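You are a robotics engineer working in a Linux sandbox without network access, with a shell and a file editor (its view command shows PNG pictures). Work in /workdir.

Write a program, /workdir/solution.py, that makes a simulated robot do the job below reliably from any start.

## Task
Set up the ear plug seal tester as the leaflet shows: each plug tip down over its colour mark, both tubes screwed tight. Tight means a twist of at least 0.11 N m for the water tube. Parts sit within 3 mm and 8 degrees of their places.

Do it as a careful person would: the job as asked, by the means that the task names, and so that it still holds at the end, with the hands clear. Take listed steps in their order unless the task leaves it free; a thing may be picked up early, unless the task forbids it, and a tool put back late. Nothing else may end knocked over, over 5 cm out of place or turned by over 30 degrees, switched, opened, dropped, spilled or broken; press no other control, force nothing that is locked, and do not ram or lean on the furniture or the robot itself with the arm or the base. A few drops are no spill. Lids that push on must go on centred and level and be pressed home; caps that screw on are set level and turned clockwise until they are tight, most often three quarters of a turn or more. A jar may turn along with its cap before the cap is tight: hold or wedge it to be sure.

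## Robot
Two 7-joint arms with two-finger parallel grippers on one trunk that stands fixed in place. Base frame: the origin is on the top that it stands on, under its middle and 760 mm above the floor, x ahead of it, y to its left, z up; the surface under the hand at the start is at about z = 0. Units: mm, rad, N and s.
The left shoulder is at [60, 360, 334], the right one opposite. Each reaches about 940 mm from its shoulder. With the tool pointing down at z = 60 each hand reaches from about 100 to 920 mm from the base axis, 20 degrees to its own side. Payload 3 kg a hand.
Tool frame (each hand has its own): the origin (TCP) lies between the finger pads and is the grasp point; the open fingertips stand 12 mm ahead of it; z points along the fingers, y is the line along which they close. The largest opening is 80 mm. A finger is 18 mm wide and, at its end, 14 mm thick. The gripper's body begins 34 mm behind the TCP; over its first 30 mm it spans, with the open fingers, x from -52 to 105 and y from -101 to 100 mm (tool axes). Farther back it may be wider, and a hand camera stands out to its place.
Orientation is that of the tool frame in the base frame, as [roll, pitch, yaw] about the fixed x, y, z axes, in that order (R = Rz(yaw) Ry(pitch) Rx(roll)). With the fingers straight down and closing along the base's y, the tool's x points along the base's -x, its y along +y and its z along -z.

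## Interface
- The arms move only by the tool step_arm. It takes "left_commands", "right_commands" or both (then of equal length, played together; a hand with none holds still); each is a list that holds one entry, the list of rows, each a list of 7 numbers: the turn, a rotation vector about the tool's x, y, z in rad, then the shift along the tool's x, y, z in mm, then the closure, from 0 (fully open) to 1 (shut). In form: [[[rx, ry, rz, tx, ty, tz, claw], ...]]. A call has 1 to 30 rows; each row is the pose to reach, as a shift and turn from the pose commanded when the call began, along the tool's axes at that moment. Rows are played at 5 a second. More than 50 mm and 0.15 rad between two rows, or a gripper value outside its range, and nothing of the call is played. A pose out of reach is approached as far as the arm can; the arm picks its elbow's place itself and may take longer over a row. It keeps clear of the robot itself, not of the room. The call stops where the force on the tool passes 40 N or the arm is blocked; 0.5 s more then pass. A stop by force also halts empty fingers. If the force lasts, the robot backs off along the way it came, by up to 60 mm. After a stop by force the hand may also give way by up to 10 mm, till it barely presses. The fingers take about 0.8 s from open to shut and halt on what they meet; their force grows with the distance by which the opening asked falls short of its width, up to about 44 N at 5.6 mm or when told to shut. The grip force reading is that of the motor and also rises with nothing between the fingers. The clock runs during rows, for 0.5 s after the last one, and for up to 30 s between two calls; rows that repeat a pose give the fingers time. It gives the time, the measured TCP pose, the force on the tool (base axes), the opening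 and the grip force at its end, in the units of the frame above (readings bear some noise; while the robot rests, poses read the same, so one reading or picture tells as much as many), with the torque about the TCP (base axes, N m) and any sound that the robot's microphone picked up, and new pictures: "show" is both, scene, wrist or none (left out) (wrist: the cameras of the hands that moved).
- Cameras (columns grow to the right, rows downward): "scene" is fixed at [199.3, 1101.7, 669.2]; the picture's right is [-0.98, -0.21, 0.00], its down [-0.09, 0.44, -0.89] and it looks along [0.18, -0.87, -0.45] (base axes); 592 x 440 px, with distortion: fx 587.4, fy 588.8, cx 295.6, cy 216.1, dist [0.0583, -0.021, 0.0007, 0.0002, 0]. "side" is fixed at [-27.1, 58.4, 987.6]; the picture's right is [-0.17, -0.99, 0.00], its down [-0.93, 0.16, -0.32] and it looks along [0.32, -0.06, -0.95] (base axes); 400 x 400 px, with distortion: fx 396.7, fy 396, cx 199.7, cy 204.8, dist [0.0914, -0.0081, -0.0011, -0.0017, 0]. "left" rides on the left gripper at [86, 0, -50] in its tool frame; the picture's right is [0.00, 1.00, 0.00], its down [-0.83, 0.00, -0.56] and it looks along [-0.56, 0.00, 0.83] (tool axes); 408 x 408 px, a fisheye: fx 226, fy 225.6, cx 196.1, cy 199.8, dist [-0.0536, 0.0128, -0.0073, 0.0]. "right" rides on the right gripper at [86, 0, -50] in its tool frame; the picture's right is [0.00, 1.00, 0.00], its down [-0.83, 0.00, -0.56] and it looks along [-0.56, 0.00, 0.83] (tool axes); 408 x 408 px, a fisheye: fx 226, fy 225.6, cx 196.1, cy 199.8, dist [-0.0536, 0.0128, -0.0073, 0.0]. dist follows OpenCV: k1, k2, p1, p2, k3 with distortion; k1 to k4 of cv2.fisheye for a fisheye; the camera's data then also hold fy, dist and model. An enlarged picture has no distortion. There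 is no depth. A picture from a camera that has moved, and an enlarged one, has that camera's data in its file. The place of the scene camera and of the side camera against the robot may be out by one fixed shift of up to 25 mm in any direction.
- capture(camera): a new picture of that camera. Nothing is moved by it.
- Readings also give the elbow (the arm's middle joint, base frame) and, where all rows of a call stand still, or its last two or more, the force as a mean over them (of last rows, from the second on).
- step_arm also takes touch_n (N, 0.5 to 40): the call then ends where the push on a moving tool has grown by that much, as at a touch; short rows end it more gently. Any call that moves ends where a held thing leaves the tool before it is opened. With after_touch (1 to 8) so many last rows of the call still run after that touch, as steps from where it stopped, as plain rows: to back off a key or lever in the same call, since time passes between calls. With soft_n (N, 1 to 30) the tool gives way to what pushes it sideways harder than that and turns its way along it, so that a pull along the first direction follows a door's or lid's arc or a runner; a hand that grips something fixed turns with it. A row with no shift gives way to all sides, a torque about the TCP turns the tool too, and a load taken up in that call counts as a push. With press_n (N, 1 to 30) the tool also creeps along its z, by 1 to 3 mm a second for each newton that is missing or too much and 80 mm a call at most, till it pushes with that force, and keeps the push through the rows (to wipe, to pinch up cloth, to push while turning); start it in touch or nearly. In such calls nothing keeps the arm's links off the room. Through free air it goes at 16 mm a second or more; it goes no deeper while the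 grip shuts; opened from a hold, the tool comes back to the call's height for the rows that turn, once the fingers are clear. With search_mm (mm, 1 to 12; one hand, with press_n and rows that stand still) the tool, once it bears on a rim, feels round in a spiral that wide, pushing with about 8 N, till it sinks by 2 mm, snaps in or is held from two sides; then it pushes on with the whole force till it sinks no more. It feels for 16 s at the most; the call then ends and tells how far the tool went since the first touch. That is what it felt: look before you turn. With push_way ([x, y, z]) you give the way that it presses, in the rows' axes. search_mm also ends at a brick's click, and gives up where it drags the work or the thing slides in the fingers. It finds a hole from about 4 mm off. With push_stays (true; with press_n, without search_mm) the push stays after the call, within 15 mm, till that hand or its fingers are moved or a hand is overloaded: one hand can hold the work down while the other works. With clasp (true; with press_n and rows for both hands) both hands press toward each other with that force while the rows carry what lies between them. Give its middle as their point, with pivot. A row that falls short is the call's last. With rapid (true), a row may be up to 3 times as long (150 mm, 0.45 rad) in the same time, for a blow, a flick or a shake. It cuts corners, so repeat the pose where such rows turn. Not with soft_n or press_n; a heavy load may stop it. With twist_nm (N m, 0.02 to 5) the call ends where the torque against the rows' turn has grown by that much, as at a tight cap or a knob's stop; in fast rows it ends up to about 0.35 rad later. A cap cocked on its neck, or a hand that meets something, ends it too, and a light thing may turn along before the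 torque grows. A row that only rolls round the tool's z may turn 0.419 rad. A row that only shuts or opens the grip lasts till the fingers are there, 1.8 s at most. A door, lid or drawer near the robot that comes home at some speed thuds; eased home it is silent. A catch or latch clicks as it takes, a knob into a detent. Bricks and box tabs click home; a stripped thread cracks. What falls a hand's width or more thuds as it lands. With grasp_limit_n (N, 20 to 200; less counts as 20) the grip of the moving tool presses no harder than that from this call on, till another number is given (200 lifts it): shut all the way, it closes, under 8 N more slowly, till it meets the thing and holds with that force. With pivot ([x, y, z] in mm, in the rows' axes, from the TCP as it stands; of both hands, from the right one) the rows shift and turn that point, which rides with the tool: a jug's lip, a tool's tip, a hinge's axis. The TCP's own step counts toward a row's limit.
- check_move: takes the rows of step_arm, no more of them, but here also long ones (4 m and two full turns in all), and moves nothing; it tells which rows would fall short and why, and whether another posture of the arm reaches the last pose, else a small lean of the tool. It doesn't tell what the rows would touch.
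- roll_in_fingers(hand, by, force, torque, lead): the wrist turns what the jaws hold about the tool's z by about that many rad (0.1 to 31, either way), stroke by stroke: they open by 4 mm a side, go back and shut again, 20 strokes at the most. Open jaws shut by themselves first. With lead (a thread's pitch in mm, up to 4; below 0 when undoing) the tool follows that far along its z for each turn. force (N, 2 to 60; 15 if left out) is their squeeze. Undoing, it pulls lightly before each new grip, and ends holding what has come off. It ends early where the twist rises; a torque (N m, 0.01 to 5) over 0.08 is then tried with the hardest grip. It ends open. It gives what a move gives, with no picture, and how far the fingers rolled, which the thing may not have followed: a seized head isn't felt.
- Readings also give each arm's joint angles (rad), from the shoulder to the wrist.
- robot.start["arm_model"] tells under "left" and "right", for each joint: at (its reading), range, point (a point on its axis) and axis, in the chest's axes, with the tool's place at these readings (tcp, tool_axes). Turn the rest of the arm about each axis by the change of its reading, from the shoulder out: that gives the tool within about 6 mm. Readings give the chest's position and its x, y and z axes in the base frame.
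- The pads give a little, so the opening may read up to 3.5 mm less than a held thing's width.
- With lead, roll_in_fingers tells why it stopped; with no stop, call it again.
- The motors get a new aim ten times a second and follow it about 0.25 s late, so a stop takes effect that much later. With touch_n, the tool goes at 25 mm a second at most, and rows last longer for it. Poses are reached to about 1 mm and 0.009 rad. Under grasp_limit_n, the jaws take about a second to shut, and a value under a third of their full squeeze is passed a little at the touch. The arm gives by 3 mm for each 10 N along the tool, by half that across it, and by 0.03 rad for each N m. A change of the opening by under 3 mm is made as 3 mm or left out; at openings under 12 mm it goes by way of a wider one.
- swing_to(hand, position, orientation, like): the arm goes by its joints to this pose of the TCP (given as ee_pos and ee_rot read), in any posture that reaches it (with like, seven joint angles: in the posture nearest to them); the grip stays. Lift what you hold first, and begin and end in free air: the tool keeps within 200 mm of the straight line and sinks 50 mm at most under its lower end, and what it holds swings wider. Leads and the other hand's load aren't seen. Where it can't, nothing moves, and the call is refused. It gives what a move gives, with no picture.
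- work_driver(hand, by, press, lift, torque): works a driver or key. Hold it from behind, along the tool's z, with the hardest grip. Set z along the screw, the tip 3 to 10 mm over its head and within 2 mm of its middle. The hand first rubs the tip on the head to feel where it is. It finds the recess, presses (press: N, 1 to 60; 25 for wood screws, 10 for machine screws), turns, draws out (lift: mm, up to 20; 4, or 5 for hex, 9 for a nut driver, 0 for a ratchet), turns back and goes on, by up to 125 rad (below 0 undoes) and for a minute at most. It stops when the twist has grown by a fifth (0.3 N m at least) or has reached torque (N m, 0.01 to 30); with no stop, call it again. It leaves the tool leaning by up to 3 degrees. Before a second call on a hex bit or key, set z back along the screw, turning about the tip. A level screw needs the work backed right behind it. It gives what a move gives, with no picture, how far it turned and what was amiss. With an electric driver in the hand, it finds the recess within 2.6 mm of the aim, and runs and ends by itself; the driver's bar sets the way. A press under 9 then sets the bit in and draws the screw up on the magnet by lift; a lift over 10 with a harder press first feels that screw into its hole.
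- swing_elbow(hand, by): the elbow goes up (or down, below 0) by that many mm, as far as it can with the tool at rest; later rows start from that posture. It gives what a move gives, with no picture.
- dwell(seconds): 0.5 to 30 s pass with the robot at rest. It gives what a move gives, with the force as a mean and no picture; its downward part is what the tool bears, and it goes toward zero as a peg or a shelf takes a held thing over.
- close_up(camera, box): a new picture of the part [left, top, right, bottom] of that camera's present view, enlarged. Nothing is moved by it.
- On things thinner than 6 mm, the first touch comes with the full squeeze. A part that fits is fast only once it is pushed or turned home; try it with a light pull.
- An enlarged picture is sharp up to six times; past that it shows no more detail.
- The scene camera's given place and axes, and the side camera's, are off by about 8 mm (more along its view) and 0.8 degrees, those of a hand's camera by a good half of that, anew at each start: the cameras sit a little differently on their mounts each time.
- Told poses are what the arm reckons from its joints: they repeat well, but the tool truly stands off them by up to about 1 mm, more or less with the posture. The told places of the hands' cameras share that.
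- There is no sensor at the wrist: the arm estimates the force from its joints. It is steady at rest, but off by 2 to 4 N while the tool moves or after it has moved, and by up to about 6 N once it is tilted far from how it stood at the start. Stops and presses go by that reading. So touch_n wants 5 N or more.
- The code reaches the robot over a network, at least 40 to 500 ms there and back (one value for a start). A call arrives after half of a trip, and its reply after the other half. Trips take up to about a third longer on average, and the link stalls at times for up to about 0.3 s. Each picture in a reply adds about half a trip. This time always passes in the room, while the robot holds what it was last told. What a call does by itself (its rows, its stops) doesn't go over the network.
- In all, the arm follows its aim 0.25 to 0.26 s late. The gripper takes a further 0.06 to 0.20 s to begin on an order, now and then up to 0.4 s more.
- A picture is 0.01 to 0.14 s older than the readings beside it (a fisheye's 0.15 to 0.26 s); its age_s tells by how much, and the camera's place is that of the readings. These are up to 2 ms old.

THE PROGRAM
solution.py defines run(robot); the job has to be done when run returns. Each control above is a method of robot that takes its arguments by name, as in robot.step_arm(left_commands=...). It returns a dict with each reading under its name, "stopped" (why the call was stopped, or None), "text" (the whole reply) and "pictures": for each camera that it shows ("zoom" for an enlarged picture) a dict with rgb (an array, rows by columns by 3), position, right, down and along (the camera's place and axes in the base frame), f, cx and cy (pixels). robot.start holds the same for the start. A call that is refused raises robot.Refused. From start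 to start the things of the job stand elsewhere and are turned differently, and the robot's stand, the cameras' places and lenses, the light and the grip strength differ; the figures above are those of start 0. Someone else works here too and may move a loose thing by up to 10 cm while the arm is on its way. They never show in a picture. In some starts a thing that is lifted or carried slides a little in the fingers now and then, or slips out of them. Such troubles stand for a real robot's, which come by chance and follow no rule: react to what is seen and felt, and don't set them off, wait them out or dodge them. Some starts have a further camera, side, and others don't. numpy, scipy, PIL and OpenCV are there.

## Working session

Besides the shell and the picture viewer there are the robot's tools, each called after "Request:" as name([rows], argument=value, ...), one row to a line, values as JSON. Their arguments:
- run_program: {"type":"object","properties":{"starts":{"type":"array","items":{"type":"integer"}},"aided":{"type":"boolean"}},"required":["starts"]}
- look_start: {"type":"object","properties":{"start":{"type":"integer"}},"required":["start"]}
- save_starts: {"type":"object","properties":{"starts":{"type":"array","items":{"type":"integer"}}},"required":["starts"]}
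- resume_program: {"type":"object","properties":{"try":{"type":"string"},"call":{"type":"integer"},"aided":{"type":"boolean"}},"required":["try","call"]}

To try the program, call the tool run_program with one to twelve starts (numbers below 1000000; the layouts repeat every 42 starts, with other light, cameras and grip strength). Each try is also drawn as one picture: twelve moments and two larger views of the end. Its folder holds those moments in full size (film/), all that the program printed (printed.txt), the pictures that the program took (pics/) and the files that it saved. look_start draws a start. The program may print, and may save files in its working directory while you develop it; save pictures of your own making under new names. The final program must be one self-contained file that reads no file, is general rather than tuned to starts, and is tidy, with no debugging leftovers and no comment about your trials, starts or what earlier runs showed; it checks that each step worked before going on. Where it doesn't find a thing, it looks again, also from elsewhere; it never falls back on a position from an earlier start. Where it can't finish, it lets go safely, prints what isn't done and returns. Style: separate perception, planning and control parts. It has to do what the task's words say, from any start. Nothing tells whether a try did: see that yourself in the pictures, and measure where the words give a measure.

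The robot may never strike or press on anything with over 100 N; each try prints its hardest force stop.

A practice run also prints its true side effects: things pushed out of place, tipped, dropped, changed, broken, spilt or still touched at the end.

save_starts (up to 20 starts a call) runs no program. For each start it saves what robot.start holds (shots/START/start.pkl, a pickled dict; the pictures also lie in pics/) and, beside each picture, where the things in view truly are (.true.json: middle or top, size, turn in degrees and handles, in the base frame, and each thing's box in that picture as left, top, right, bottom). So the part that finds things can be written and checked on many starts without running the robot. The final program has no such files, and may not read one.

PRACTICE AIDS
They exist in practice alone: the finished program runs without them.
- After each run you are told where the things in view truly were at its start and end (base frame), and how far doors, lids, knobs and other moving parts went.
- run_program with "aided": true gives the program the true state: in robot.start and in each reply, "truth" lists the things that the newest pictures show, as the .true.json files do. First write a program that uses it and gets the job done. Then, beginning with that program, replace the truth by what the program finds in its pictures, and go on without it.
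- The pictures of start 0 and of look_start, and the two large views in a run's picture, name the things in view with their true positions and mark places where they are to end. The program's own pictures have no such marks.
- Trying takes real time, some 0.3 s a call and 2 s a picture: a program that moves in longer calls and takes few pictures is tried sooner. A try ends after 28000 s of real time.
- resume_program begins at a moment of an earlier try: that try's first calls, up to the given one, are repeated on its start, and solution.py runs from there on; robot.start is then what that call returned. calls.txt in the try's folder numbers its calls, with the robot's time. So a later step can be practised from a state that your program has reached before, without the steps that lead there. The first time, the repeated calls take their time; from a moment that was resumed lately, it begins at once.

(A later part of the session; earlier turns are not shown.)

Request:
run_program(starts=[128,98,121,120,113,108,92,90,129,112], aided=true)

```text
start 128: the program ran to its end; ended at 922 s after 541 calls; force stops 0; side effects: none; picture: runs/019_start128/film.png
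truly, at the start (base frame, mm): tester deck middle [255.0, 331.0, 22.0], turned 162.0 degrees; drip cup middle [167.0, -4.0, 29.0], turned -175.0 degrees; model ear canal middle [340.0, -163.0, 24.0], turned 16.0 degrees; test ear plug middle [309.0, -255.0, 24.0], turned -70.0 degrees; drip cup middle [300.0, 235.0, 29.0], turned -45.0 degrees; model ear canal middle [131.0, -89.0, 11.0], turned 107.0 degrees; test ear plug middle [242.0, -226.0, 24.0], turned 88.0 degrees; water tube middle [451.0, -140.0, 37.0], turned -4.0 degrees; water tube middle [77.0, -245.0, 18.0], turned 82.0 degrees; tester leaflet middle [510.0, 135.0, 133.0], turned -90.0 degrees; ballpoint pen middle [640.0, -381.0, 5.0], turned 3.0 degrees; sheet of notes middle [680.0, -398.0, 0.0], its own corners [[507.0, -365.0, 0.0], [691.0, -574.0, 0.0], [853.0, -431.0, 0.0], [668.0, -222.0, 1.0]], 100% lying open; pen button middle [579.0, -385.0, 5.0], slid to -0.0 (shut 0.0, open 5.0); folded shot list middle [757.0, -464.0, 1.0], its own corners [[846.0, -457.0, 1.0], [846.0, -457.0, 1.0], [731.0, -550.0, 1.0], [731.0, -550.0, 1.0]], 53% lying open; usb plug middle [490.0, -426.0, 47.0], turned -154.0 degrees; right key middle [502.0, -481.0, 58.0], slid to -0.0 (shut 0.0, open 1.0)
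truly, at the end (base frame, mm): tester deck middle [247.0, 0.0, 77.0], turned -90.0 degrees; drip cup middle [247.0, 34.0, 38.0], turned -145.0 degrees; model ear canal middle [248.0, 34.0, 82.0], turned 17.0 degrees; test ear plug middle [309.0, -255.0, 24.0], turned -70.0 degrees; drip cup middle [247.0, -34.0, 38.0], turned -60.0 degrees; model ear canal middle [287.0, -164.0, 24.0], turned 142.0 degrees; test ear plug middle [242.0, -226.0, 24.0], turned 88.0 degrees; water tube middle [451.0, -140.0, 37.0], turned -4.0 degrees; water tube middle [77.0, -245.0, 18.0], turned 82.0 degrees; camera swivel arm middle [256.0, -585.0, 383.0], turned to -0.0 degrees (shut -90.0, open 90.0); camera head middle [253.0, -595.0, 386.0], turned to -0.0 degrees (shut -45.0, open 45.0); pocket camera middle [250.0, -601.0, 334.0], turned -112.0 degrees; small camera plug middle [277.0, -612.0, 299.0], turned -112.0 degrees; mobile phone middle [203.0, -654.0, 324.0], turned -112.0 degrees; table tripod middle [251.0, -577.0, 182.0], turned -90.0 degrees
truly, parts that move: pen button slides from 0 (shut) to 5 (open) mm: -0 at the start, -0 to -0 on the way, -0 at the end; right key slides from 0 (shut) to 1 (open) mm: -0 at the start, -0 to -0 on the way, -0 at the end; down key slides from 0 (shut) to 1 (open) mm: -0 at the start, -0 to -0 on the way, -0 at the end; ear plug case lid turns from 0 (shut) to 170 (open) degrees: 26 at the start, 26 to 26 on the way, 26 at the end; right mouse button slides from 0 (shut) to 1 (open) mm: -0 at the start, -0 to -0 on the way, -0 at the end; left mouse button slides from 0 (shut) to 1 (open) mm: -0 at the start, -0 to -0 on the way, -0 at the end; mouse wheel turns from 0 (shut) to 360 (open) degrees: -0 at the start, -0 to -0 on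 the way, -0 at the end; camera swivel arm turns from -90 (shut) to 90 (open) degrees: -0 at the start, -0 to -0 on the way, -0 at the end
Setback: the deck slipped out of the fingers.
Setback: the ear canal slipped out of the fingers.
Not fitted: ear canal, yellow plug, black plug, water tube, water tube.
t 922 wall 1712 pics 173

start 98: the program ran to its end; ended at 1298 s after 763 calls; force stops 0; side effects: none; picture: runs/019_start98/film.png
truly, at the start (base frame, mm): tester deck middle [381.0, 230.0, 27.0], turned -90.0 degrees; drip cup middle [227.0, 276.0, 29.0], turned -113.0 degrees; model ear canal middle [422.0, -72.0, 24.0], turned -162.0 degrees; test ear plug middle [327.0, -344.0, 24.0], turned 117.0 degrees; drip cup middle [242.0, 340.0, 29.0], turned -94.0 degrees; model ear canal middle [281.0, -311.0, 24.0], turned -140.0 degrees; test ear plug middle [184.0, -290.0, 6.0], turned -106.0 degrees; water tube middle [395.0, 28.0, 46.0], turned -133.0 degrees; water tube middle [526.0, -246.0, 18.0], turned 91.0 degrees; tester leaflet middle [560.0, 135.0, 133.0], turned -90.0 degrees; ear plug case lid middle [653.0, -137.0, 28.0], turned to 26.0 degrees (shut 0.0, open 170.0); usb plug middle [540.0, -426.0, 47.0], turned -154.0 degrees; laptop power plug middle [463.0, -468.0, 78.0], turned -154.0 degrees; ear plug case middle [656.0, -136.0, 8.0], turned -73.0 degrees; right key middle [552.0, -481.0, 58.0], slid to -0.0 (shut 0.0, open 1.0); three-flange ear plug middle [709.0, -181.0, 6.0], turned 68.0 degrees
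truly, at the end (base frame, mm): tester deck middle [297.0, 0.0, 77.0], turned -90.0 degrees; drip cup middle [297.0, 35.0, 38.0], turned 67.0 degrees; model ear canal middle [296.0, 34.0, 82.0], turned -102.0 degrees; test ear plug middle [296.0, 34.0, 95.0], turned 176.0 degrees; drip cup middle [297.0, -34.0, 38.0], turned 132.0 degrees; model ear canal middle [296.0, -34.0, 82.0], turned -141.0 degrees; test ear plug middle [184.0, -290.0, 6.0], turned -106.0 degrees; water tube middle [395.0, 28.0, 46.0], turned -133.0 degrees; water tube middle [526.0, -246.0, 18.0], turned 91.0 degrees; camera swivel arm middle [306.0, -585.0, 383.0], turned to -0.0 degrees (shut -90.0, open 90.0); camera head middle [303.0, -595.0, 386.0], turned to -0.0 degrees (shut -45.0, open 45.0); pocket camera middle [300.0, -601.0, 334.0], turned -112.0 degrees; mobile phone middle [253.0, -654.0, 324.0], turned -112.0 degrees; table tripod middle [301.0, -577.0, 182.0], turned -90.0 degrees
truly, parts that move: ear plug case lid turns from 0 (shut) to 170 (open) degrees: 26 at the start, 26 to 26 on the way, 26 at the end; right key slides from 0 (shut) to 1 (open) mm: -0 at the start, -0 to -0 on the way, -0 at the end; slash key slides from 0 (shut) to 1 (open) mm: -0 at the start, -0 to -0 on the way, -0 at the end; enter key slides from 0 (shut) to 1 (open) mm: -0 at the start, -0 to -0 on the way, -0 at the end; right mouse button slides from 0 (shut) to 1 (open) mm: -0 at the start, -0 to -0 on the way, -0 at the end; mouse wheel turns from 0 (shut) to 360 (open) degrees: -0 at the start, -0 to -0 on the way, -0 at the end; left mouse button slides from 0 (shut) to 1 (open) mm: -0 at the start, -0 to -0 on the way, -0 at the end; laptop power button slides from 0 (shut) to 1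 (open) mm: -0 at the start, -0 to -0 on the way, -0 at the end
Setback: the arm fell short.
Setback: the arm fell short.
Setback: the arm fell short.
Setback: the arm fell short.
Setback: the arm fell short.
Setback: the arm fell short.
Setback: the arm fell short.
Setback: the arm fell short.
Setback: the arm fell short.
Setback: the arm fell short.
Not fitted: black plug, water tube, water tube.
t 1298 wall 2324 pics 350

start 121: the program ran to its end; ended at 1860 s after 1821 calls; force stops 0; side effects: none; picture: runs/019_start121/film.png
truly, at the start (base frame, mm): tester deck middle [216.0, 218.0, 19.0], turned 65.0 degrees; drip cup middle [218.0, 389.0, 18.0], turned 171.0 degrees; model ear canal middle [324.0, 149.0, 24.0], turned 124.0 degrees; test ear plug middle [232.0, -320.0, 24.0], turned 74.0 degrees; drip cup middle [330.0, 393.0, 18.0], turned -1.0 degrees; model ear canal middle [212.0, 63.0, 24.0], turned -65.0 degrees; test ear plug middle [229.0, -268.0, 24.0], turned -107.0 degrees; water tube middle [494.0, -198.0, 37.0], turned 49.0 degrees; water tube middle [410.0, -266.0, 46.0], turned 78.0 degrees; tester leaflet middle [560.0, 135.0, 133.0], turned -90.0 degrees; ear plug case lid middle [653.0, -137.0, 28.0], turned to 26.0 degrees (shut 0.0, open 170.0); ear plug case middle [656.0, -136.0, 8.0], turned -73.0 degrees; three-flange ear plug middle [709.0, -181.0, 6.0], turned 68.0 degrees; usb plug middle [540.0, -426.0, 47.0], turned -154.0 degrees; computer mouse middle [474.0, -401.0, 17.0], turned -141.0 degrees; ballpoint pen middle [690.0, -381.0, 5.0], turned 3.0 degrees
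truly, at the end (base frame, mm): tester deck middle [216.0, 218.0, 19.0], turned 65.0 degrees; drip cup middle [218.0, 389.0, 18.0], turned 171.0 degrees; model ear canal middle [324.0, 149.0, 24.0], turned 124.0 degrees; test ear plug middle [232.0, -320.0, 24.0], turned 74.0 degrees; drip cup middle [297.0, 35.0, 38.0], turned 77.0 degrees; model ear canal middle [212.0, 63.0, 24.0], turned -65.0 degrees; test ear plug middle [229.0, -268.0, 24.0], turned -107.0 degrees; water tube middle [494.0, -198.0, 37.0], turned 49.0 degrees; water tube middle [410.0, -266.0, 46.0], turned 78.0 degrees; camera swivel arm middle [306.0, -585.0, 383.0], turned to -0.0 degrees (shut -90.0, open 90.0); camera head middle [303.0, -595.0, 386.0], turned to -0.0 degrees (shut -45.0, open 45.0); pocket camera middle [300.0, -601.0, 334.0], turned -112.0 degrees; mobile phone middle [253.0, -654.0, 324.0], turned -112.0 degrees; table tripod middle [301.0, -577.0, 182.0], turned -90.0 degrees
truly, parts that move: ear plug case lid turns from 0 (shut) to 170 (open) degrees: 26 at the start, 26 to 26 on the way, 26 at the end; right key slides from 0 (shut) to 1 (open) mm: -0 at the start, -0 to -0 on the way, -0 at the end; camera swivel arm turns from -90 (shut) to 90 (open) degrees: -0 at the start, -0 to -0 on the way, -0 at the end; right mouse button slides from 0 (shut) to 1 (open) mm: -0 at the start, -0 to -0 on the way, -0 at the end; mouse wheel turns from 0 (shut) to 360 (open) degrees: -0 at the start, -0 to -0 on the way, -0 at the end; left mouse button slides from 0 (shut) to 1 (open) mm: -0 at the start, -0 to -0 on the way, -0 at the end; slash key slides from 0 (shut) to 1 (open) mm: -0 at the start, -0 to -0 on the way, -0 at the end; laptop power button slides from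 0 (shut) to 1 (open) mm: -0 at the start, -0 to -0 on the way, -0 at the end
Setback: the drip cup is no longer where it was.
Setback: the drip cup is no longer where it was.
Setback: the drip cup is no longer where it was.
Setback: the drip cup is no longer where it was.
Setback: the drip cup is no longer where it was.
Setback: no drip cup was found within reach.
Setback: the drip cup is no longer where it was.
Setback: the drip cup is no longer where it was.
Setback: the drip cup is no longer where it was.
Setback: no drip cup was found within reach.
Setback: the drip cup is no longer where it was.
Setback: the drip cup is no longer where it was.
Setback: no drip cup was found within reach.
Setback: the drip cup is no longer where it was.
Setback: the drip cup is no longer where it was.
Not fitted: drip cup, deck, ear canal, ear canal, yellow plug, black plug, water tube, water tube.
t 1860 wall 4275 pics 1338

start 120: the program ran to its end; ended at 1149 s after 1096 calls; force stops 0; side effects: none; picture: runs/019_start120/film.png
truly, at the start (base frame, mm): tester deck middle [381.0, 230.0, 27.0], turned -90.0 degrees; drip cup middle [168.0, 151.0, 18.0], turned -89.0 degrees; model ear canal middle [399.0, -220.0, 24.0], turned -173.0 degrees; test ear plug middle [305.0, -318.0, 24.0], turned -179.0 degrees; drip cup middle [298.0, 244.0, 29.0], turned -42.0 degrees; model ear canal middle [236.0, -276.0, 24.0], turned 81.0 degrees; test ear plug middle [190.0, -53.0, 6.0], turned 87.0 degrees; water tube middle [490.0, -186.0, 37.0], turned 100.0 degrees; water tube middle [517.0, -286.0, 19.0], turned 100.0 degrees; tester leaflet middle [560.0, 135.0, 133.0], turned -90.0 degrees; laptop power plug middle [463.0, -468.0, 78.0], turned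 -154.0 degrees; usb plug middle [540.0, -426.0, 47.0], turned -154.0 degrees; camera cable middle [414.0, -531.0, 132.0]; right mouse button middle [448.0, -404.0, 25.0], slid to -0.0 (shut 0.0, open 1.0); mouse wheel middle [455.0, -416.0, 24.0], turned to -0.0 degrees (shut 0.0, open 360.0); computer mouse middle [474.0, -401.0, 17.0], turned -141.0 degrees
truly, at the end (base frame, mm): tester deck middle [381.0, 230.0, 27.0], turned -90.0 degrees; drip cup middle [338.0, -166.0, 29.0], turned 26.0 degrees; model ear canal middle [399.0, -220.0, 24.0], turned -173.0 degrees; test ear plug middle [305.0, -318.0, 24.0], turned -179.0 degrees; drip cup middle [297.0, 34.0, 38.0], turned -103.0 degrees; model ear canal middle [236.0, -276.0, 24.0], turned 81.0 degrees; test ear plug middle [190.0, -53.0, 6.0], turned 84.0 degrees; water tube middle [490.0, -186.0, 37.0], turned 100.0 degrees; water tube middle [517.0, -286.0, 19.0], turned 100.0 degrees; camera swivel arm middle [306.0, -585.0, 383.0], turned to -0.0 degrees (shut -90.0, open 90.0); camera head middle [303.0, -595.0, 386.0], turned to -0.0 degrees (shut -45.0, open 45.0); pocket camera middle [300.0, -601.0, 334.0], turned -112.0 degrees; mobile phone middle [253.0, -654.0, 324.0], turned -112.0 degrees; table tripod middle [301.0, -577.0, 182.0], turned -90.0 degrees
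truly, parts that move: right mouse button slides from 0 (shut) to 1 (open) mm: -0 at the start, -0 to -0 on the way, -0 at the end; mouse wheel turns from 0 (shut) to 360 (open) degrees: -0 at the start, -0 to -0 on the way, -0 at the end; camera swivel arm turns from -90 (shut) to 90 (open) degrees: -0 at the start, -0 to -0 on the way, -0 at the end; camera head turns from -45 (shut) to 45 (open) degrees: -0 at the start, -0 to -0 on the way, -0 at the end; left mouse button slides from 0 (shut) to 1 (open) mm: -0 at the start, -0 to -0 on the way, -0 at the end; ear plug case lid turns from 0 (shut) to 170 (open) degrees: 26 at the start, 26 to 26 on the way, 26 at the end; laptop power button slides from 0 (shut) to 1 (open) mm: -0 at the start, -0 to -0 on the way, -0 at the end; slash key slides from 0 (shut) to 1 (open) mm: -0 at the start, -0 to -0 on the way, -0 at the end
Setback: the drip cup is no longer where it was.
Setback: the drip cup is no longer where it was.
Setback: the drip cup is no longer where it was.
Setback: the drip cup is no longer where it was.
Setback: the drip cup is no longer where it was.
Setback: the drip cup is no longer where it was.
Setback: the drip cup is no longer where it was.
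Setback: the drip cup is no longer where it was.
Not fitted: drip cup, deck, ear canal, ear canal, yellow plug, black plug, water tube, water tube.
t 1149 wall 2639 pics 740

start 113: the program ran to its end; ended at 1080 s after 756 calls; force stops 1, the hardest at 40 N; side effects: none; picture: runs/019_start113/film.png
truly, at the start (base frame, mm): tester deck middle [368.0, 260.0, 27.0], turned 75.0 degrees; drip cup middle [190.0, 334.0, 25.0], turned 32.0 degrees; model ear canal middle [466.0, -124.0, 11.0], turned 91.0 degrees; test ear plug middle [210.0, -251.0, 24.0], turned 30.0 degrees; drip cup middle [243.0, 208.0, 29.0], turned 65.0 degrees; model ear canal middle [183.0, -128.0, 11.0], turned -103.0 degrees; test ear plug middle [311.0, -265.0, 24.0], turned -125.0 degrees; water tube middle [439.0, -208.0, 46.0], turned 180.0 degrees; water tube middle [282.0, -335.0, 46.0], turned -153.0 degrees; tester leaflet middle [560.0, 135.0, 133.0], turned -90.0 degrees; usb plug middle [540.0, -426.0, 47.0], turned -154.0 degrees; laptop power plug middle [463.0, -468.0, 78.0], turned -154.0 degrees; ear plug case lid middle [653.0, -137.0, 28.0], turned to 26.0 degrees (shut 0.0, open 170.0); right mouse button middle [448.0, -404.0, 25.0], slid to -0.0 (shut 0.0, open 1.0); right key middle [552.0, -481.0, 58.0], slid to -0.0 (shut 0.0, open 1.0); camera cable middle [414.0, -531.0, 132.0]
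truly, at the end (base frame, mm): tester deck middle [368.0, 260.0, 27.0], turned 75.0 degrees; drip cup middle [190.0, 334.0, 25.0], turned 32.0 degrees; model ear canal middle [466.0, -124.0, 11.0], turned 91.0 degrees; test ear plug middle [210.0, -251.0, 24.0], turned 30.0 degrees; drip cup middle [297.0, 34.0, 38.0], turned -71.0 degrees; model ear canal middle [183.0, -128.0, 11.0], turned -103.0 degrees; test ear plug middle [311.0, -265.0, 24.0], turned -125.0 degrees; water tube middle [439.0, -208.0, 46.0], turned 180.0 degrees; water tube middle [282.0, -335.0, 46.0], turned -153.0 degrees; camera swivel arm middle [306.0, -585.0, 383.0], turned to -0.0 degrees (shut -90.0, open 90.0); camera head middle [303.0, -596.0, 386.0], turned to -0.0 degrees (shut -45.0, open 45.0); pocket camera middle [300.0, -601.0, 334.0], turned -112.0 degrees; mobile phone middle [253.0, -655.0, 324.0], turned -112.0 degrees; table tripod middle [301.0, -578.0, 182.0], turned -90.0 degrees
truly, parts that move: ear plug case lid turns from 0 (shut) to 170 (open) degrees: 26 at the start, 26 to 26 on the way, 26 at the end; right mouse button slides from 0 (shut) to 1 (open) mm: -0 at the start, -0 to -0 on the way, -0 at the end; right key slides from 0 (shut) to 1 (open) mm: -0 at the start, -0 to -0 on the way, -0 at the end; slash key slides from 0 (shut) to 1 (open) mm: -0 at the start, -0 to -0 on the way, -0 at the end; camera swivel arm turns from -90 (shut) to 90 (open) degrees: -0 at the start, -0 to -0 on the way, -0 at the end; camera head turns from -45 (shut) to 45 (open) degrees: -0 at the start, -0 to -0 on the way, -0 at the end; mouse wheel turns from 0 (shut) to 360 (open) degrees: -0 at the start, -0 to -0 on the way, -0 at the end; left mouse button slides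 from 0 (shut) to 1 (open) mm: -0 at the start, -0 to -0 on the way, -0 at the end
Setback: the drip cup is no longer where it was.
Setback: the arm fell short.
Setback: the drip cup is no longer where it was.
Setback: the drip cup is no longer where it was.
Setback: the arm was stopped on its way.
Setback: the drip cup is no longer where it was.
Setback: the drip cup is no longer where it was.
Setback: the drip cup is no longer where it was.
Setback: the drip cup is no longer where it was.
Setback: the drip cup is no longer where it was.
Not fitted: drip cup, deck, ear canal, ear canal, yellow plug, black plug, water tube, water tube.
t 1080 wall 2212 pics 535

start 108: the program ran to its end; ended at 891 s after 565 calls; force stops 0; side effects: none; picture: runs/019_start108/film.png
truly, at the start (base frame, mm): tester deck middle [354.0, 296.0, 25.0], turned 79.0 degrees; drip cup middle [192.0, 145.0, 25.0], turned 55.0 degrees; model ear canal middle [428.0, -4.0, 24.0], turned -32.0 degrees; test ear plug middle [252.0, -83.0, 24.0], turned -13.0 degrees; drip cup middle [158.0, 262.0, 18.0], turned -92.0 degrees; model ear canal middle [437.0, -193.0, 24.0], turned -157.0 degrees; test ear plug middle [398.0, -228.0, 24.0], turned 72.0 degrees; water tube middle [358.0, -92.0, 46.0], turned -20.0 degrees; water tube middle [124.0, -121.0, 18.0], turned -106.0 degrees; tester leaflet middle [560.0, 185.0, 133.0], turned -90.0 degrees; ear plug case lid middle [653.0, -87.0, 28.0], turned to 26.0 degrees (shut 0.0, open 170.0); ear plug case middle [656.0, -86.0, 8.0], turned -73.0 degrees; three-flange ear plug middle [709.0, -131.0, 6.0], turned 68.0 degrees; three-flange ear plug middle [687.0, -21.0, 6.0], turned -67.0 degrees; usb plug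 middle [540.0, -376.0, 47.0], turned -154.0 degrees; ballpoint pen middle [690.0, -331.0, 5.0], turned 3.0 degrees
truly, at the end (base frame, mm): tester deck middle [296.0, 50.0, 77.0], turned 88.0 degrees; drip cup middle [297.0, 84.0, 38.0], turned -4.0 degrees; model ear canal middle [295.0, 16.0, 82.0], turned 11.0 degrees; test ear plug middle [297.0, 84.0, 95.0], turned -44.0 degrees; drip cup middle [296.0, 17.0, 38.0], turned 79.0 degrees; model ear canal middle [297.0, 84.0, 82.0], turned -114.0 degrees; test ear plug middle [295.0, 16.0, 95.0], turned 151.0 degrees; water tube middle [297.0, 84.0, 114.0], turned -21.0 degrees; water tube middle [295.0, 16.0, 114.0], turned 19.0 degrees; camera swivel arm middle [306.0, -535.0, 383.0], turned to -0.0 degrees (shut -90.0, open 90.0); camera head middle [303.0, -545.0, 386.0], turned to -0.0 degrees (shut -45.0, open 45.0); pocket camera middle [300.0, -551.0, 334.0], turned -112.0 degrees; mobile phone middle [253.0, -604.0, 324.0], turned -112.0 degrees; table tripod middle [301.0, -527.0, 182.0], turned -90.0 degrees
truly, parts that move: ear plug case lid turns from 0 (shut) to 170 (open) degrees: 26 at the start, 26 to 26 on the way, 26 at the end; camera swivel arm turns from -90 (shut) to 90 (open) degrees: -0 at the start, -0 to -0 on the way, -0 at the end; camera head turns from -45 (shut) to 45 (open) degrees: -0 at the start, -0 to -0 on the way, -0 at the end; right mouse button slides from 0 (shut) to 1 (open) mm: -0 at the start, -0 to -0 on the way, -0 at the end; mouse wheel turns from 0 (shut) to 360 (open) degrees: -0 at the start, -0 to -0 on the way, -0 at the end; left mouse button slides from 0 (shut) to 1 (open) mm: -0 at the start, -0 to -0 on the way, -0 at the end
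twist 0.60
Setback: the water tube slipped out of the fingers.
twist 0.33
The tester is set up.
t 891 wall 1823 pics 156

start 92: the program ran to its end; ended at 1087 s after 852 calls; force stops 0; side effects: none; picture: runs/019_start92/film.png
truly, at the start (base frame, mm): tester deck middle [361.0, 247.0, 26.0], turned -95.0 degrees; drip cup middle [223.0, 362.0, 25.0], turned 11.0 degrees; model ear canal middle [473.0, -116.0, 11.0], turned -90.0 degrees; test ear plug middle [209.0, -297.0, 24.0], turned 144.0 degrees; drip cup middle [188.0, 26.0, 24.0], turned 11.0 degrees; model ear canal middle [209.0, -184.0, 24.0], turned 110.0 degrees; test ear plug middle [191.0, -128.0, 15.0], turned 117.0 degrees; water tube middle [396.0, 19.0, 46.0], turned -45.0 degrees; water tube middle [262.0, -332.0, 46.0], turned -117.0 degrees; tester leaflet middle [560.0, 135.0, 133.0], turned -90.0 degrees; usb plug middle [540.0, -426.0, 47.0], turned -154.0 degrees; laptop power plug middle [463.0, -468.0, 78.0], turned -154.0 degrees; right key middle [552.0, -481.0, 58.0], slid to -0.0 (shut 0.0, open 1.0); computer mouse middle [474.0, -401.0, 17.0], turned -141.0 degrees; right mouse button middle [448.0, -404.0, 25.0], slid to -0.0 (shut 0.0, open 1.0); enter key middle [521.0, -502.0, 71.0], slid to -0.0 (shut 0.0, open 1.0)
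truly, at the end (base frame, mm): tester deck middle [297.0, 1.0, 77.0], turned -90.0 degrees; drip cup middle [297.0, -34.0, 38.0], turned 116.0 degrees; model ear canal middle [262.0, 247.0, 20.0], turned -46.0 degrees; test ear plug middle [209.0, -297.0, 24.0], turned 144.0 degrees; drip cup middle [298.0, 34.0, 38.0], turned 103.0 degrees; model ear canal middle [297.0, 35.0, 82.0], turned 75.0 degrees; test ear plug middle [191.0, -128.0, 15.0], turned 117.0 degrees; water tube middle [396.0, 19.0, 46.0], turned -45.0 degrees; water tube middle [262.0, -332.0, 46.0], turned -117.0 degrees; camera swivel arm middle [306.0, -585.0, 383.0], turned to -0.0 degrees (shut -90.0, open 90.0); camera head middle [303.0, -595.0, 386.0], turned to -0.0 degrees (shut -45.0, open 45.0); pocket camera middle [300.0, -601.0, 334.0], turned -112.0 degrees; mobile phone middle [253.0, -654.0, 324.0], turned -112.0 degrees; table tripod middle [301.0, -577.0, 182.0], turned -90.0 degrees
truly, parts that move: right key slides from 0 (shut) to 1 (open) mm: -0 at the start, -0 to -0 on the way, -0 at the end; right mouse button slides from 0 (shut) to 1 (open) mm: -0 at the start, -0 to -0 on the way, -0 at the end; enter key slides from 0 (shut) to 1 (open) mm: -0 at the start, -0 to -0 on the way, -0 at the end; left mouse button slides from 0 (shut) to 1 (open) mm: -0 at the start, -0 to -0 on the way, -0 at the end; slash key slides from 0 (shut) to 1 (open) mm: -0 at the start, -0 to -0 on the way, -0 at the end; camera swivel arm turns from -90 (shut) to 90 (open) degrees: -0 at the start, -0 to -0 on the way, -0 at the end; camera head turns from -45 (shut) to 45 (open) degrees: -0 at the start, -0 to -0 on the way, -0 at the end; ear plug case lid turns from 0 (shut) to 170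 (open) degrees: 26 at the start, 26 to 26 on the way, 26 at the end
Setback: the ear canal slipped out of the fingers.
Setback: no ear canal was found within reach.
Setback: the ear canal sits in the fingers in an unknown way.
Setback: the ear canal sits in the fingers in an unknown way.
Setback: the ear canal sits in the fingers in an unknown way.
Setback: the ear canal slipped out of the fingers.
Setback: the ear canal is no longer where it was.
Setback: the arm does not reach.
Setback: the ear canal sits in the fingers in an unknown way.
Setback: the ear canal sits in the fingers in an unknown way.
Not fitted: ear canal, yellow plug, black plug, water tube, water tube.
t 1087 wall 2296 pics 394

start 90: the program ran to its end; ended at 906 s after 572 calls; force stops 1, the hardest at 40 N; side effects: none; picture: runs/019_start90/film.png
truly, at the start (base frame, mm): tester deck middle [381.0, 230.0, 27.0], turned -90.0 degrees; drip cup middle [263.0, 299.0, 29.0], turned 165.0 degrees; model ear canal middle [472.0, -129.0, 11.0], turned -88.0 degrees; test ear plug middle [209.0, -241.0, 24.0], turned -26.0 degrees; drip cup middle [318.0, 267.0, 29.0], turned -5.0 degrees; model ear canal middle [347.0, -300.0, 24.0], turned 135.0 degrees; test ear plug middle [257.0, -123.0, 24.0], turned 98.0 degrees; water tube middle [397.0, -133.0, 46.0], turned -127.0 degrees; water tube middle [227.0, -314.0, 46.0], turned 113.0 degrees; tester leaflet middle [560.0, 135.0, 133.0], turned -90.0 degrees; ear plug case lid middle [653.0, -137.0, 28.0], turned to 26.0 degrees (shut 0.0, open 170.0); ear plug case middle [656.0, -136.0, 8.0], turned -73.0 degrees; three-flange ear plug middle [709.0, -181.0, 6.0], turned 68.0 degrees; three-flange ear plug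 middle [687.0, -71.0, 6.0], turned -67.0 degrees; usb plug middle [540.0, -426.0, 47.0], turned -154.0 degrees; ballpoint pen middle [690.0, -381.0, 5.0], turned 3.0 degrees
truly, at the end (base frame, mm): tester deck middle [297.0, 0.0, 77.0], turned -91.0 degrees; drip cup middle [298.0, -34.0, 38.0], turned 0.0 degrees; model ear canal middle [297.0, -34.0, 82.0], turned 114.0 degrees; test ear plug middle [297.0, 34.0, 95.0], turned -74.0 degrees; drip cup middle [297.0, 35.0, 38.0], turned -77.0 degrees; model ear canal middle [297.0, 34.0, 82.0], turned 102.0 degrees; test ear plug middle [297.0, -33.0, 95.0], turned 42.0 degrees; water tube middle [298.0, 34.0, 114.0], turned -133.0 degrees; water tube middle [297.0, -34.0, 114.0], turned 118.0 degrees; camera swivel arm middle [306.0, -585.0, 383.0], turned to -0.0 degrees (shut -90.0, open 90.0); camera head middle [303.0, -595.0, 386.0], turned to -0.0 degrees (shut -45.0, open 45.0); pocket camera middle [300.0, -601.0, 334.0], turned -112.0 degrees; mobile phone middle [253.0, -654.0, 324.0], turned -112.0 degrees; table tripod middle [301.0, -577.0, 182.0], turned -90.0 degrees
truly, parts that move: ear plug case lid turns from 0 (shut) to 170 (open) degrees: 26 at the start, 26 to 26 on the way, 26 at the end; camera swivel arm turns from -90 (shut) to 90 (open) degrees: -0 at the start, -0 to -0 on the way, -0 at the end; camera head turns from -45 (shut) to 45 (open) degrees: -0 at the start, -0 to -0 on the way, -0 at the end; right mouse button slides from 0 (shut) to 1 (open) mm: -0 at the start, -0 to -0 on the way, -0 at the end; mouse wheel turns from 0 (shut) to 360 (open) degrees: -0 at the start, -0 to -0 on the way, -0 at the end; left mouse button slides from 0 (shut) to 1 (open) mm: -0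 at the start, -0 to -0 on the way, -0 at the end; slash key slides from 0 (shut) to 1 (open) mm: -0 at the start, -0 to -0 on the way, -0 at the end
Setback: the fingers missed the ear canal.
Setback: the ear canal slipped out of the fingers.
twist 0.33
twist 0.17
The tester is set up.
t 906 wall 1894 pics 180

start 129: the program ran to its end; ended at 1526 s after 1209 calls; force stops 0; side effects: none; picture: runs/019_start129/film.png
truly, at the start (base frame, mm): tester deck middle [358.0, 248.0, 27.0], turned 100.0 degrees; drip cup middle [257.0, 254.0, 29.0], turned -151.0 degrees; model ear canal middle [404.0, -186.0, 24.0], turned 56.0 degrees; test ear plug middle [227.0, 32.0, 24.0], turned -164.0 degrees; drip cup middle [228.0, 139.0, 29.0], turned 158.0 degrees; model ear canal middle [176.0, -294.0, 11.0], turned 92.0 degrees; test ear plug middle [321.0, -303.0, 24.0], turned -84.0 degrees; water tube middle [387.0, 52.0, 46.0], turned 94.0 degrees; water tube middle [439.0, -287.0, 46.0], turned -175.0 degrees; laptop power plug middle [463.0, -468.0, 78.0], turned -154.0 degrees; camera cable middle [414.0, -531.0, 132.0]; right mouse button middle [448.0, -404.0, 25.0], slid to -0.0 (shut 0.0, open 1.0); usb plug middle [540.0, -426.0, 47.0], turned -154.0 degrees; mouse wheel middle [455.0, -416.0, 24.0], turned to -0.0 degrees (shut 0.0, open 360.0); left mouse button middle [466.0, -426.0, 25.0], slid to -0.0 (shut 0.0, open 1.0); computer mouse middle [474.0, -401.0, 17.0], turned -141.0 degrees
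truly, at the end (base frame, mm): tester deck middle [297.0, -1.0, 77.0], turned 88.0 degrees; drip cup middle [297.0, -35.0, 38.0], turned -108.0 degrees; model ear canal middle [298.0, 33.0, 82.0], turned 96.0 degrees; test ear plug middle [298.0, 33.0, 95.0], turned -172.0 degrees; drip cup middle [299.0, 34.0, 38.0], turned 21.0 degrees; model ear canal middle [296.0, -35.0, 82.0], turned 143.0 degrees; test ear plug middle [296.0, -35.0, 95.0], turned -90.0 degrees; water tube middle [299.0, 33.0, 114.0], turned 46.0 degrees; water tube middle [296.0, -35.0, 114.0], turned -177.0 degrees; camera swivel arm middle [306.0, -585.0, 383.0], turned to -0.0 degrees (shut -90.0, open 90.0); camera head middle [303.0, -596.0, 386.0], turned to -0.0 degrees (shut -45.0, open 45.0); pocket camera middle [300.0, -601.0, 334.0], turned -112.0 degrees; mobile phone middle [253.0, -655.0, 324.0], turned -112.0 degrees; table tripod middle [301.0, -578.0, 182.0], turned -90.0 degrees
truly, parts that move: right mouse button slides from 0 (shut) to 1 (open) mm: -0 at the start, -0 to -0 on the way, -0 at the end; mouse wheel turns from 0 (shut) to 360 (open) degrees: -0 at the start, -0 to -0 on the way, -0 at the end; left mouse button slides from 0 (shut) to 1 (open) mm: -0 at the start, -0 to -0 on the way, -0 at the end; camera swivel arm turns from -90 (shut) to 90 (open) degrees: -0 at the start, -0 to -0 on the way, -0 at the end; camera head turns from -45 (shut) to 45 (open) degrees: -0 at the start, -0 to -0 on the way, -0 at the end; laptop power button slides from 0 (shut) to 1 (open) mm: -0 at the start, -0 to -0 on the way, -0 at the end; ear plug case lid turns from 0 (shut) to 170 (open) degrees: 26 at the start, 26 to 26 on the way, 26 at the end; slash key slides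 from 0 (shut) to 1 (open) mm: -0 at the start, -0 to -0 on the way, -0 at the end
Setback: the drip cup is no longer where it was.
Setback: the drip cup is no longer where it was.
Setback: the ear canal sits in the fingers in an unknown way.
Setback: the ear canal slipped out of the fingers.
Setback: the ear canal sits in the fingers in an unknown way.
Setback: the ear canal sits in the fingers in an unknown way.
Setback: the ear canal is no longer where it was.
twist 0.63
twist 0.18
The tester is set up.
t 1526 wall 3317 pics 628

start 112: the program ran to its end; ended at 930 s after 705 calls; force stops 0; side effects: none; picture: runs/019_start112/film.png
truly, at the start (base frame, mm): tester deck middle [381.0, 253.0, 27.0], turned 119.0 degrees; drip cup middle [217.0, 263.0, 29.0], turned 9.0 degrees; model ear canal middle [412.0, 81.0, 24.0], turned -99.0 degrees; test ear plug middle [332.0, -363.0, 15.0], turned -141.0 degrees; drip cup middle [282.0, 390.0, 18.0], turned 177.0 degrees; model ear canal middle [413.0, -289.0, 24.0], turned -27.0 degrees; test ear plug middle [339.0, -322.0, 24.0], turned -60.0 degrees; water tube middle [490.0, -221.0, 37.0], turned 64.0 degrees; water tube middle [289.0, -314.0, 46.0], turned 166.0 degrees; tester leaflet middle [560.0, 135.0, 133.0], turned -90.0 degrees; ear plug case lid middle [653.0, -137.0, 28.0], turned to 26.0 degrees (shut 0.0, open 170.0); ear plug case middle [656.0, -136.0, 8.0], turned -73.0 degrees; usb plug middle [540.0, -426.0, 47.0], turned -154.0 degrees; laptop power plug middle [463.0, -468.0, 78.0], turned -154.0 degrees; right mouse button middle [448.0, -404.0, 25.0], slid to -0.0 (shut 0.0, open 1.0); computer mouse middle [474.0, -401.0, 17.0], turned -141.0 degrees
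truly, at the end (base frame, mm): tester deck middle [295.0, 1.0, 77.0], turned 82.0 degrees; drip cup middle [299.0, 35.0, 38.0], turned -6.0 degrees; model ear canal middle [299.0, 35.0, 82.0], turned -119.0 degrees; drip cup middle [291.0, -32.0, 38.0], turned -116.0 degrees; model ear canal middle [291.0, -32.0, 82.0], turned -17.0 degrees; test ear plug middle [291.0, -32.0, 95.0], turned -145.0 degrees; water tube middle [299.0, 35.0, 114.0], turned 56.0 degrees; water tube middle [290.0, -32.0, 114.0], turned -172.0 degrees; camera swivel arm middle [306.0, -585.0, 383.0], turned to -0.0 degrees (shut -90.0, open 90.0); camera head middle [303.0, -595.0, 386.0], turned to -0.0 degrees (shut -45.0, open 45.0); pocket camera middle [300.0, -601.0, 334.0], turned -112.0 degrees; mobile phone middle [253.0, -654.0, 324.0], turned -112.0 degrees; table tripod middle [301.0, -577.0, 182.0], turned -90.0 degrees
truly, parts that move: ear plug case lid turns from 0 (shut) to 170 (open) degrees: 26 at the start, 26 to 26 on the way, 26 at the end; right mouse button slides from 0 (shut) to 1 (open) mm: -0 at the start, -0 to -0 on the way, -0 at the end; left mouse button slides from 0 (shut) to 1 (open) mm: -0 at the start, -0 to -0 on the way, -0 at the end; mouse wheel turns from 0 (shut) to 360 (open) degrees: -0 at the start, -0 to -0 on the way, -0 at the end; slash key slides from 0 (shut) to 1 (open) mm: -0 at the start, -0 to -0 on the way, -0 at the end; enter key slides from 0 (shut) to 1 (open) mm: -0 at the start, -0 to -0 on the way, -0 at the end; right key slides from 0 (shut) to 1 (open) mm: -0 at the start, -0 to -0 on the way, -0 at the end; laptop power button slides from 0 (shut) to 1 (open) mm: -0 at the start, -0 to -0 on the way, -0 at the end
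Setback: the drip cup slipped out of the fingers.
Setback: the drip cup slipped out of the fingers.
Setback: the ear canal is no longer where it was.
Setback: the black plug is no longer where it was.
Setback: no black plug was found within reach.
twist 0.63
twist 0.58
The tester is set up.
t 930 wall 2104 pics 273
```

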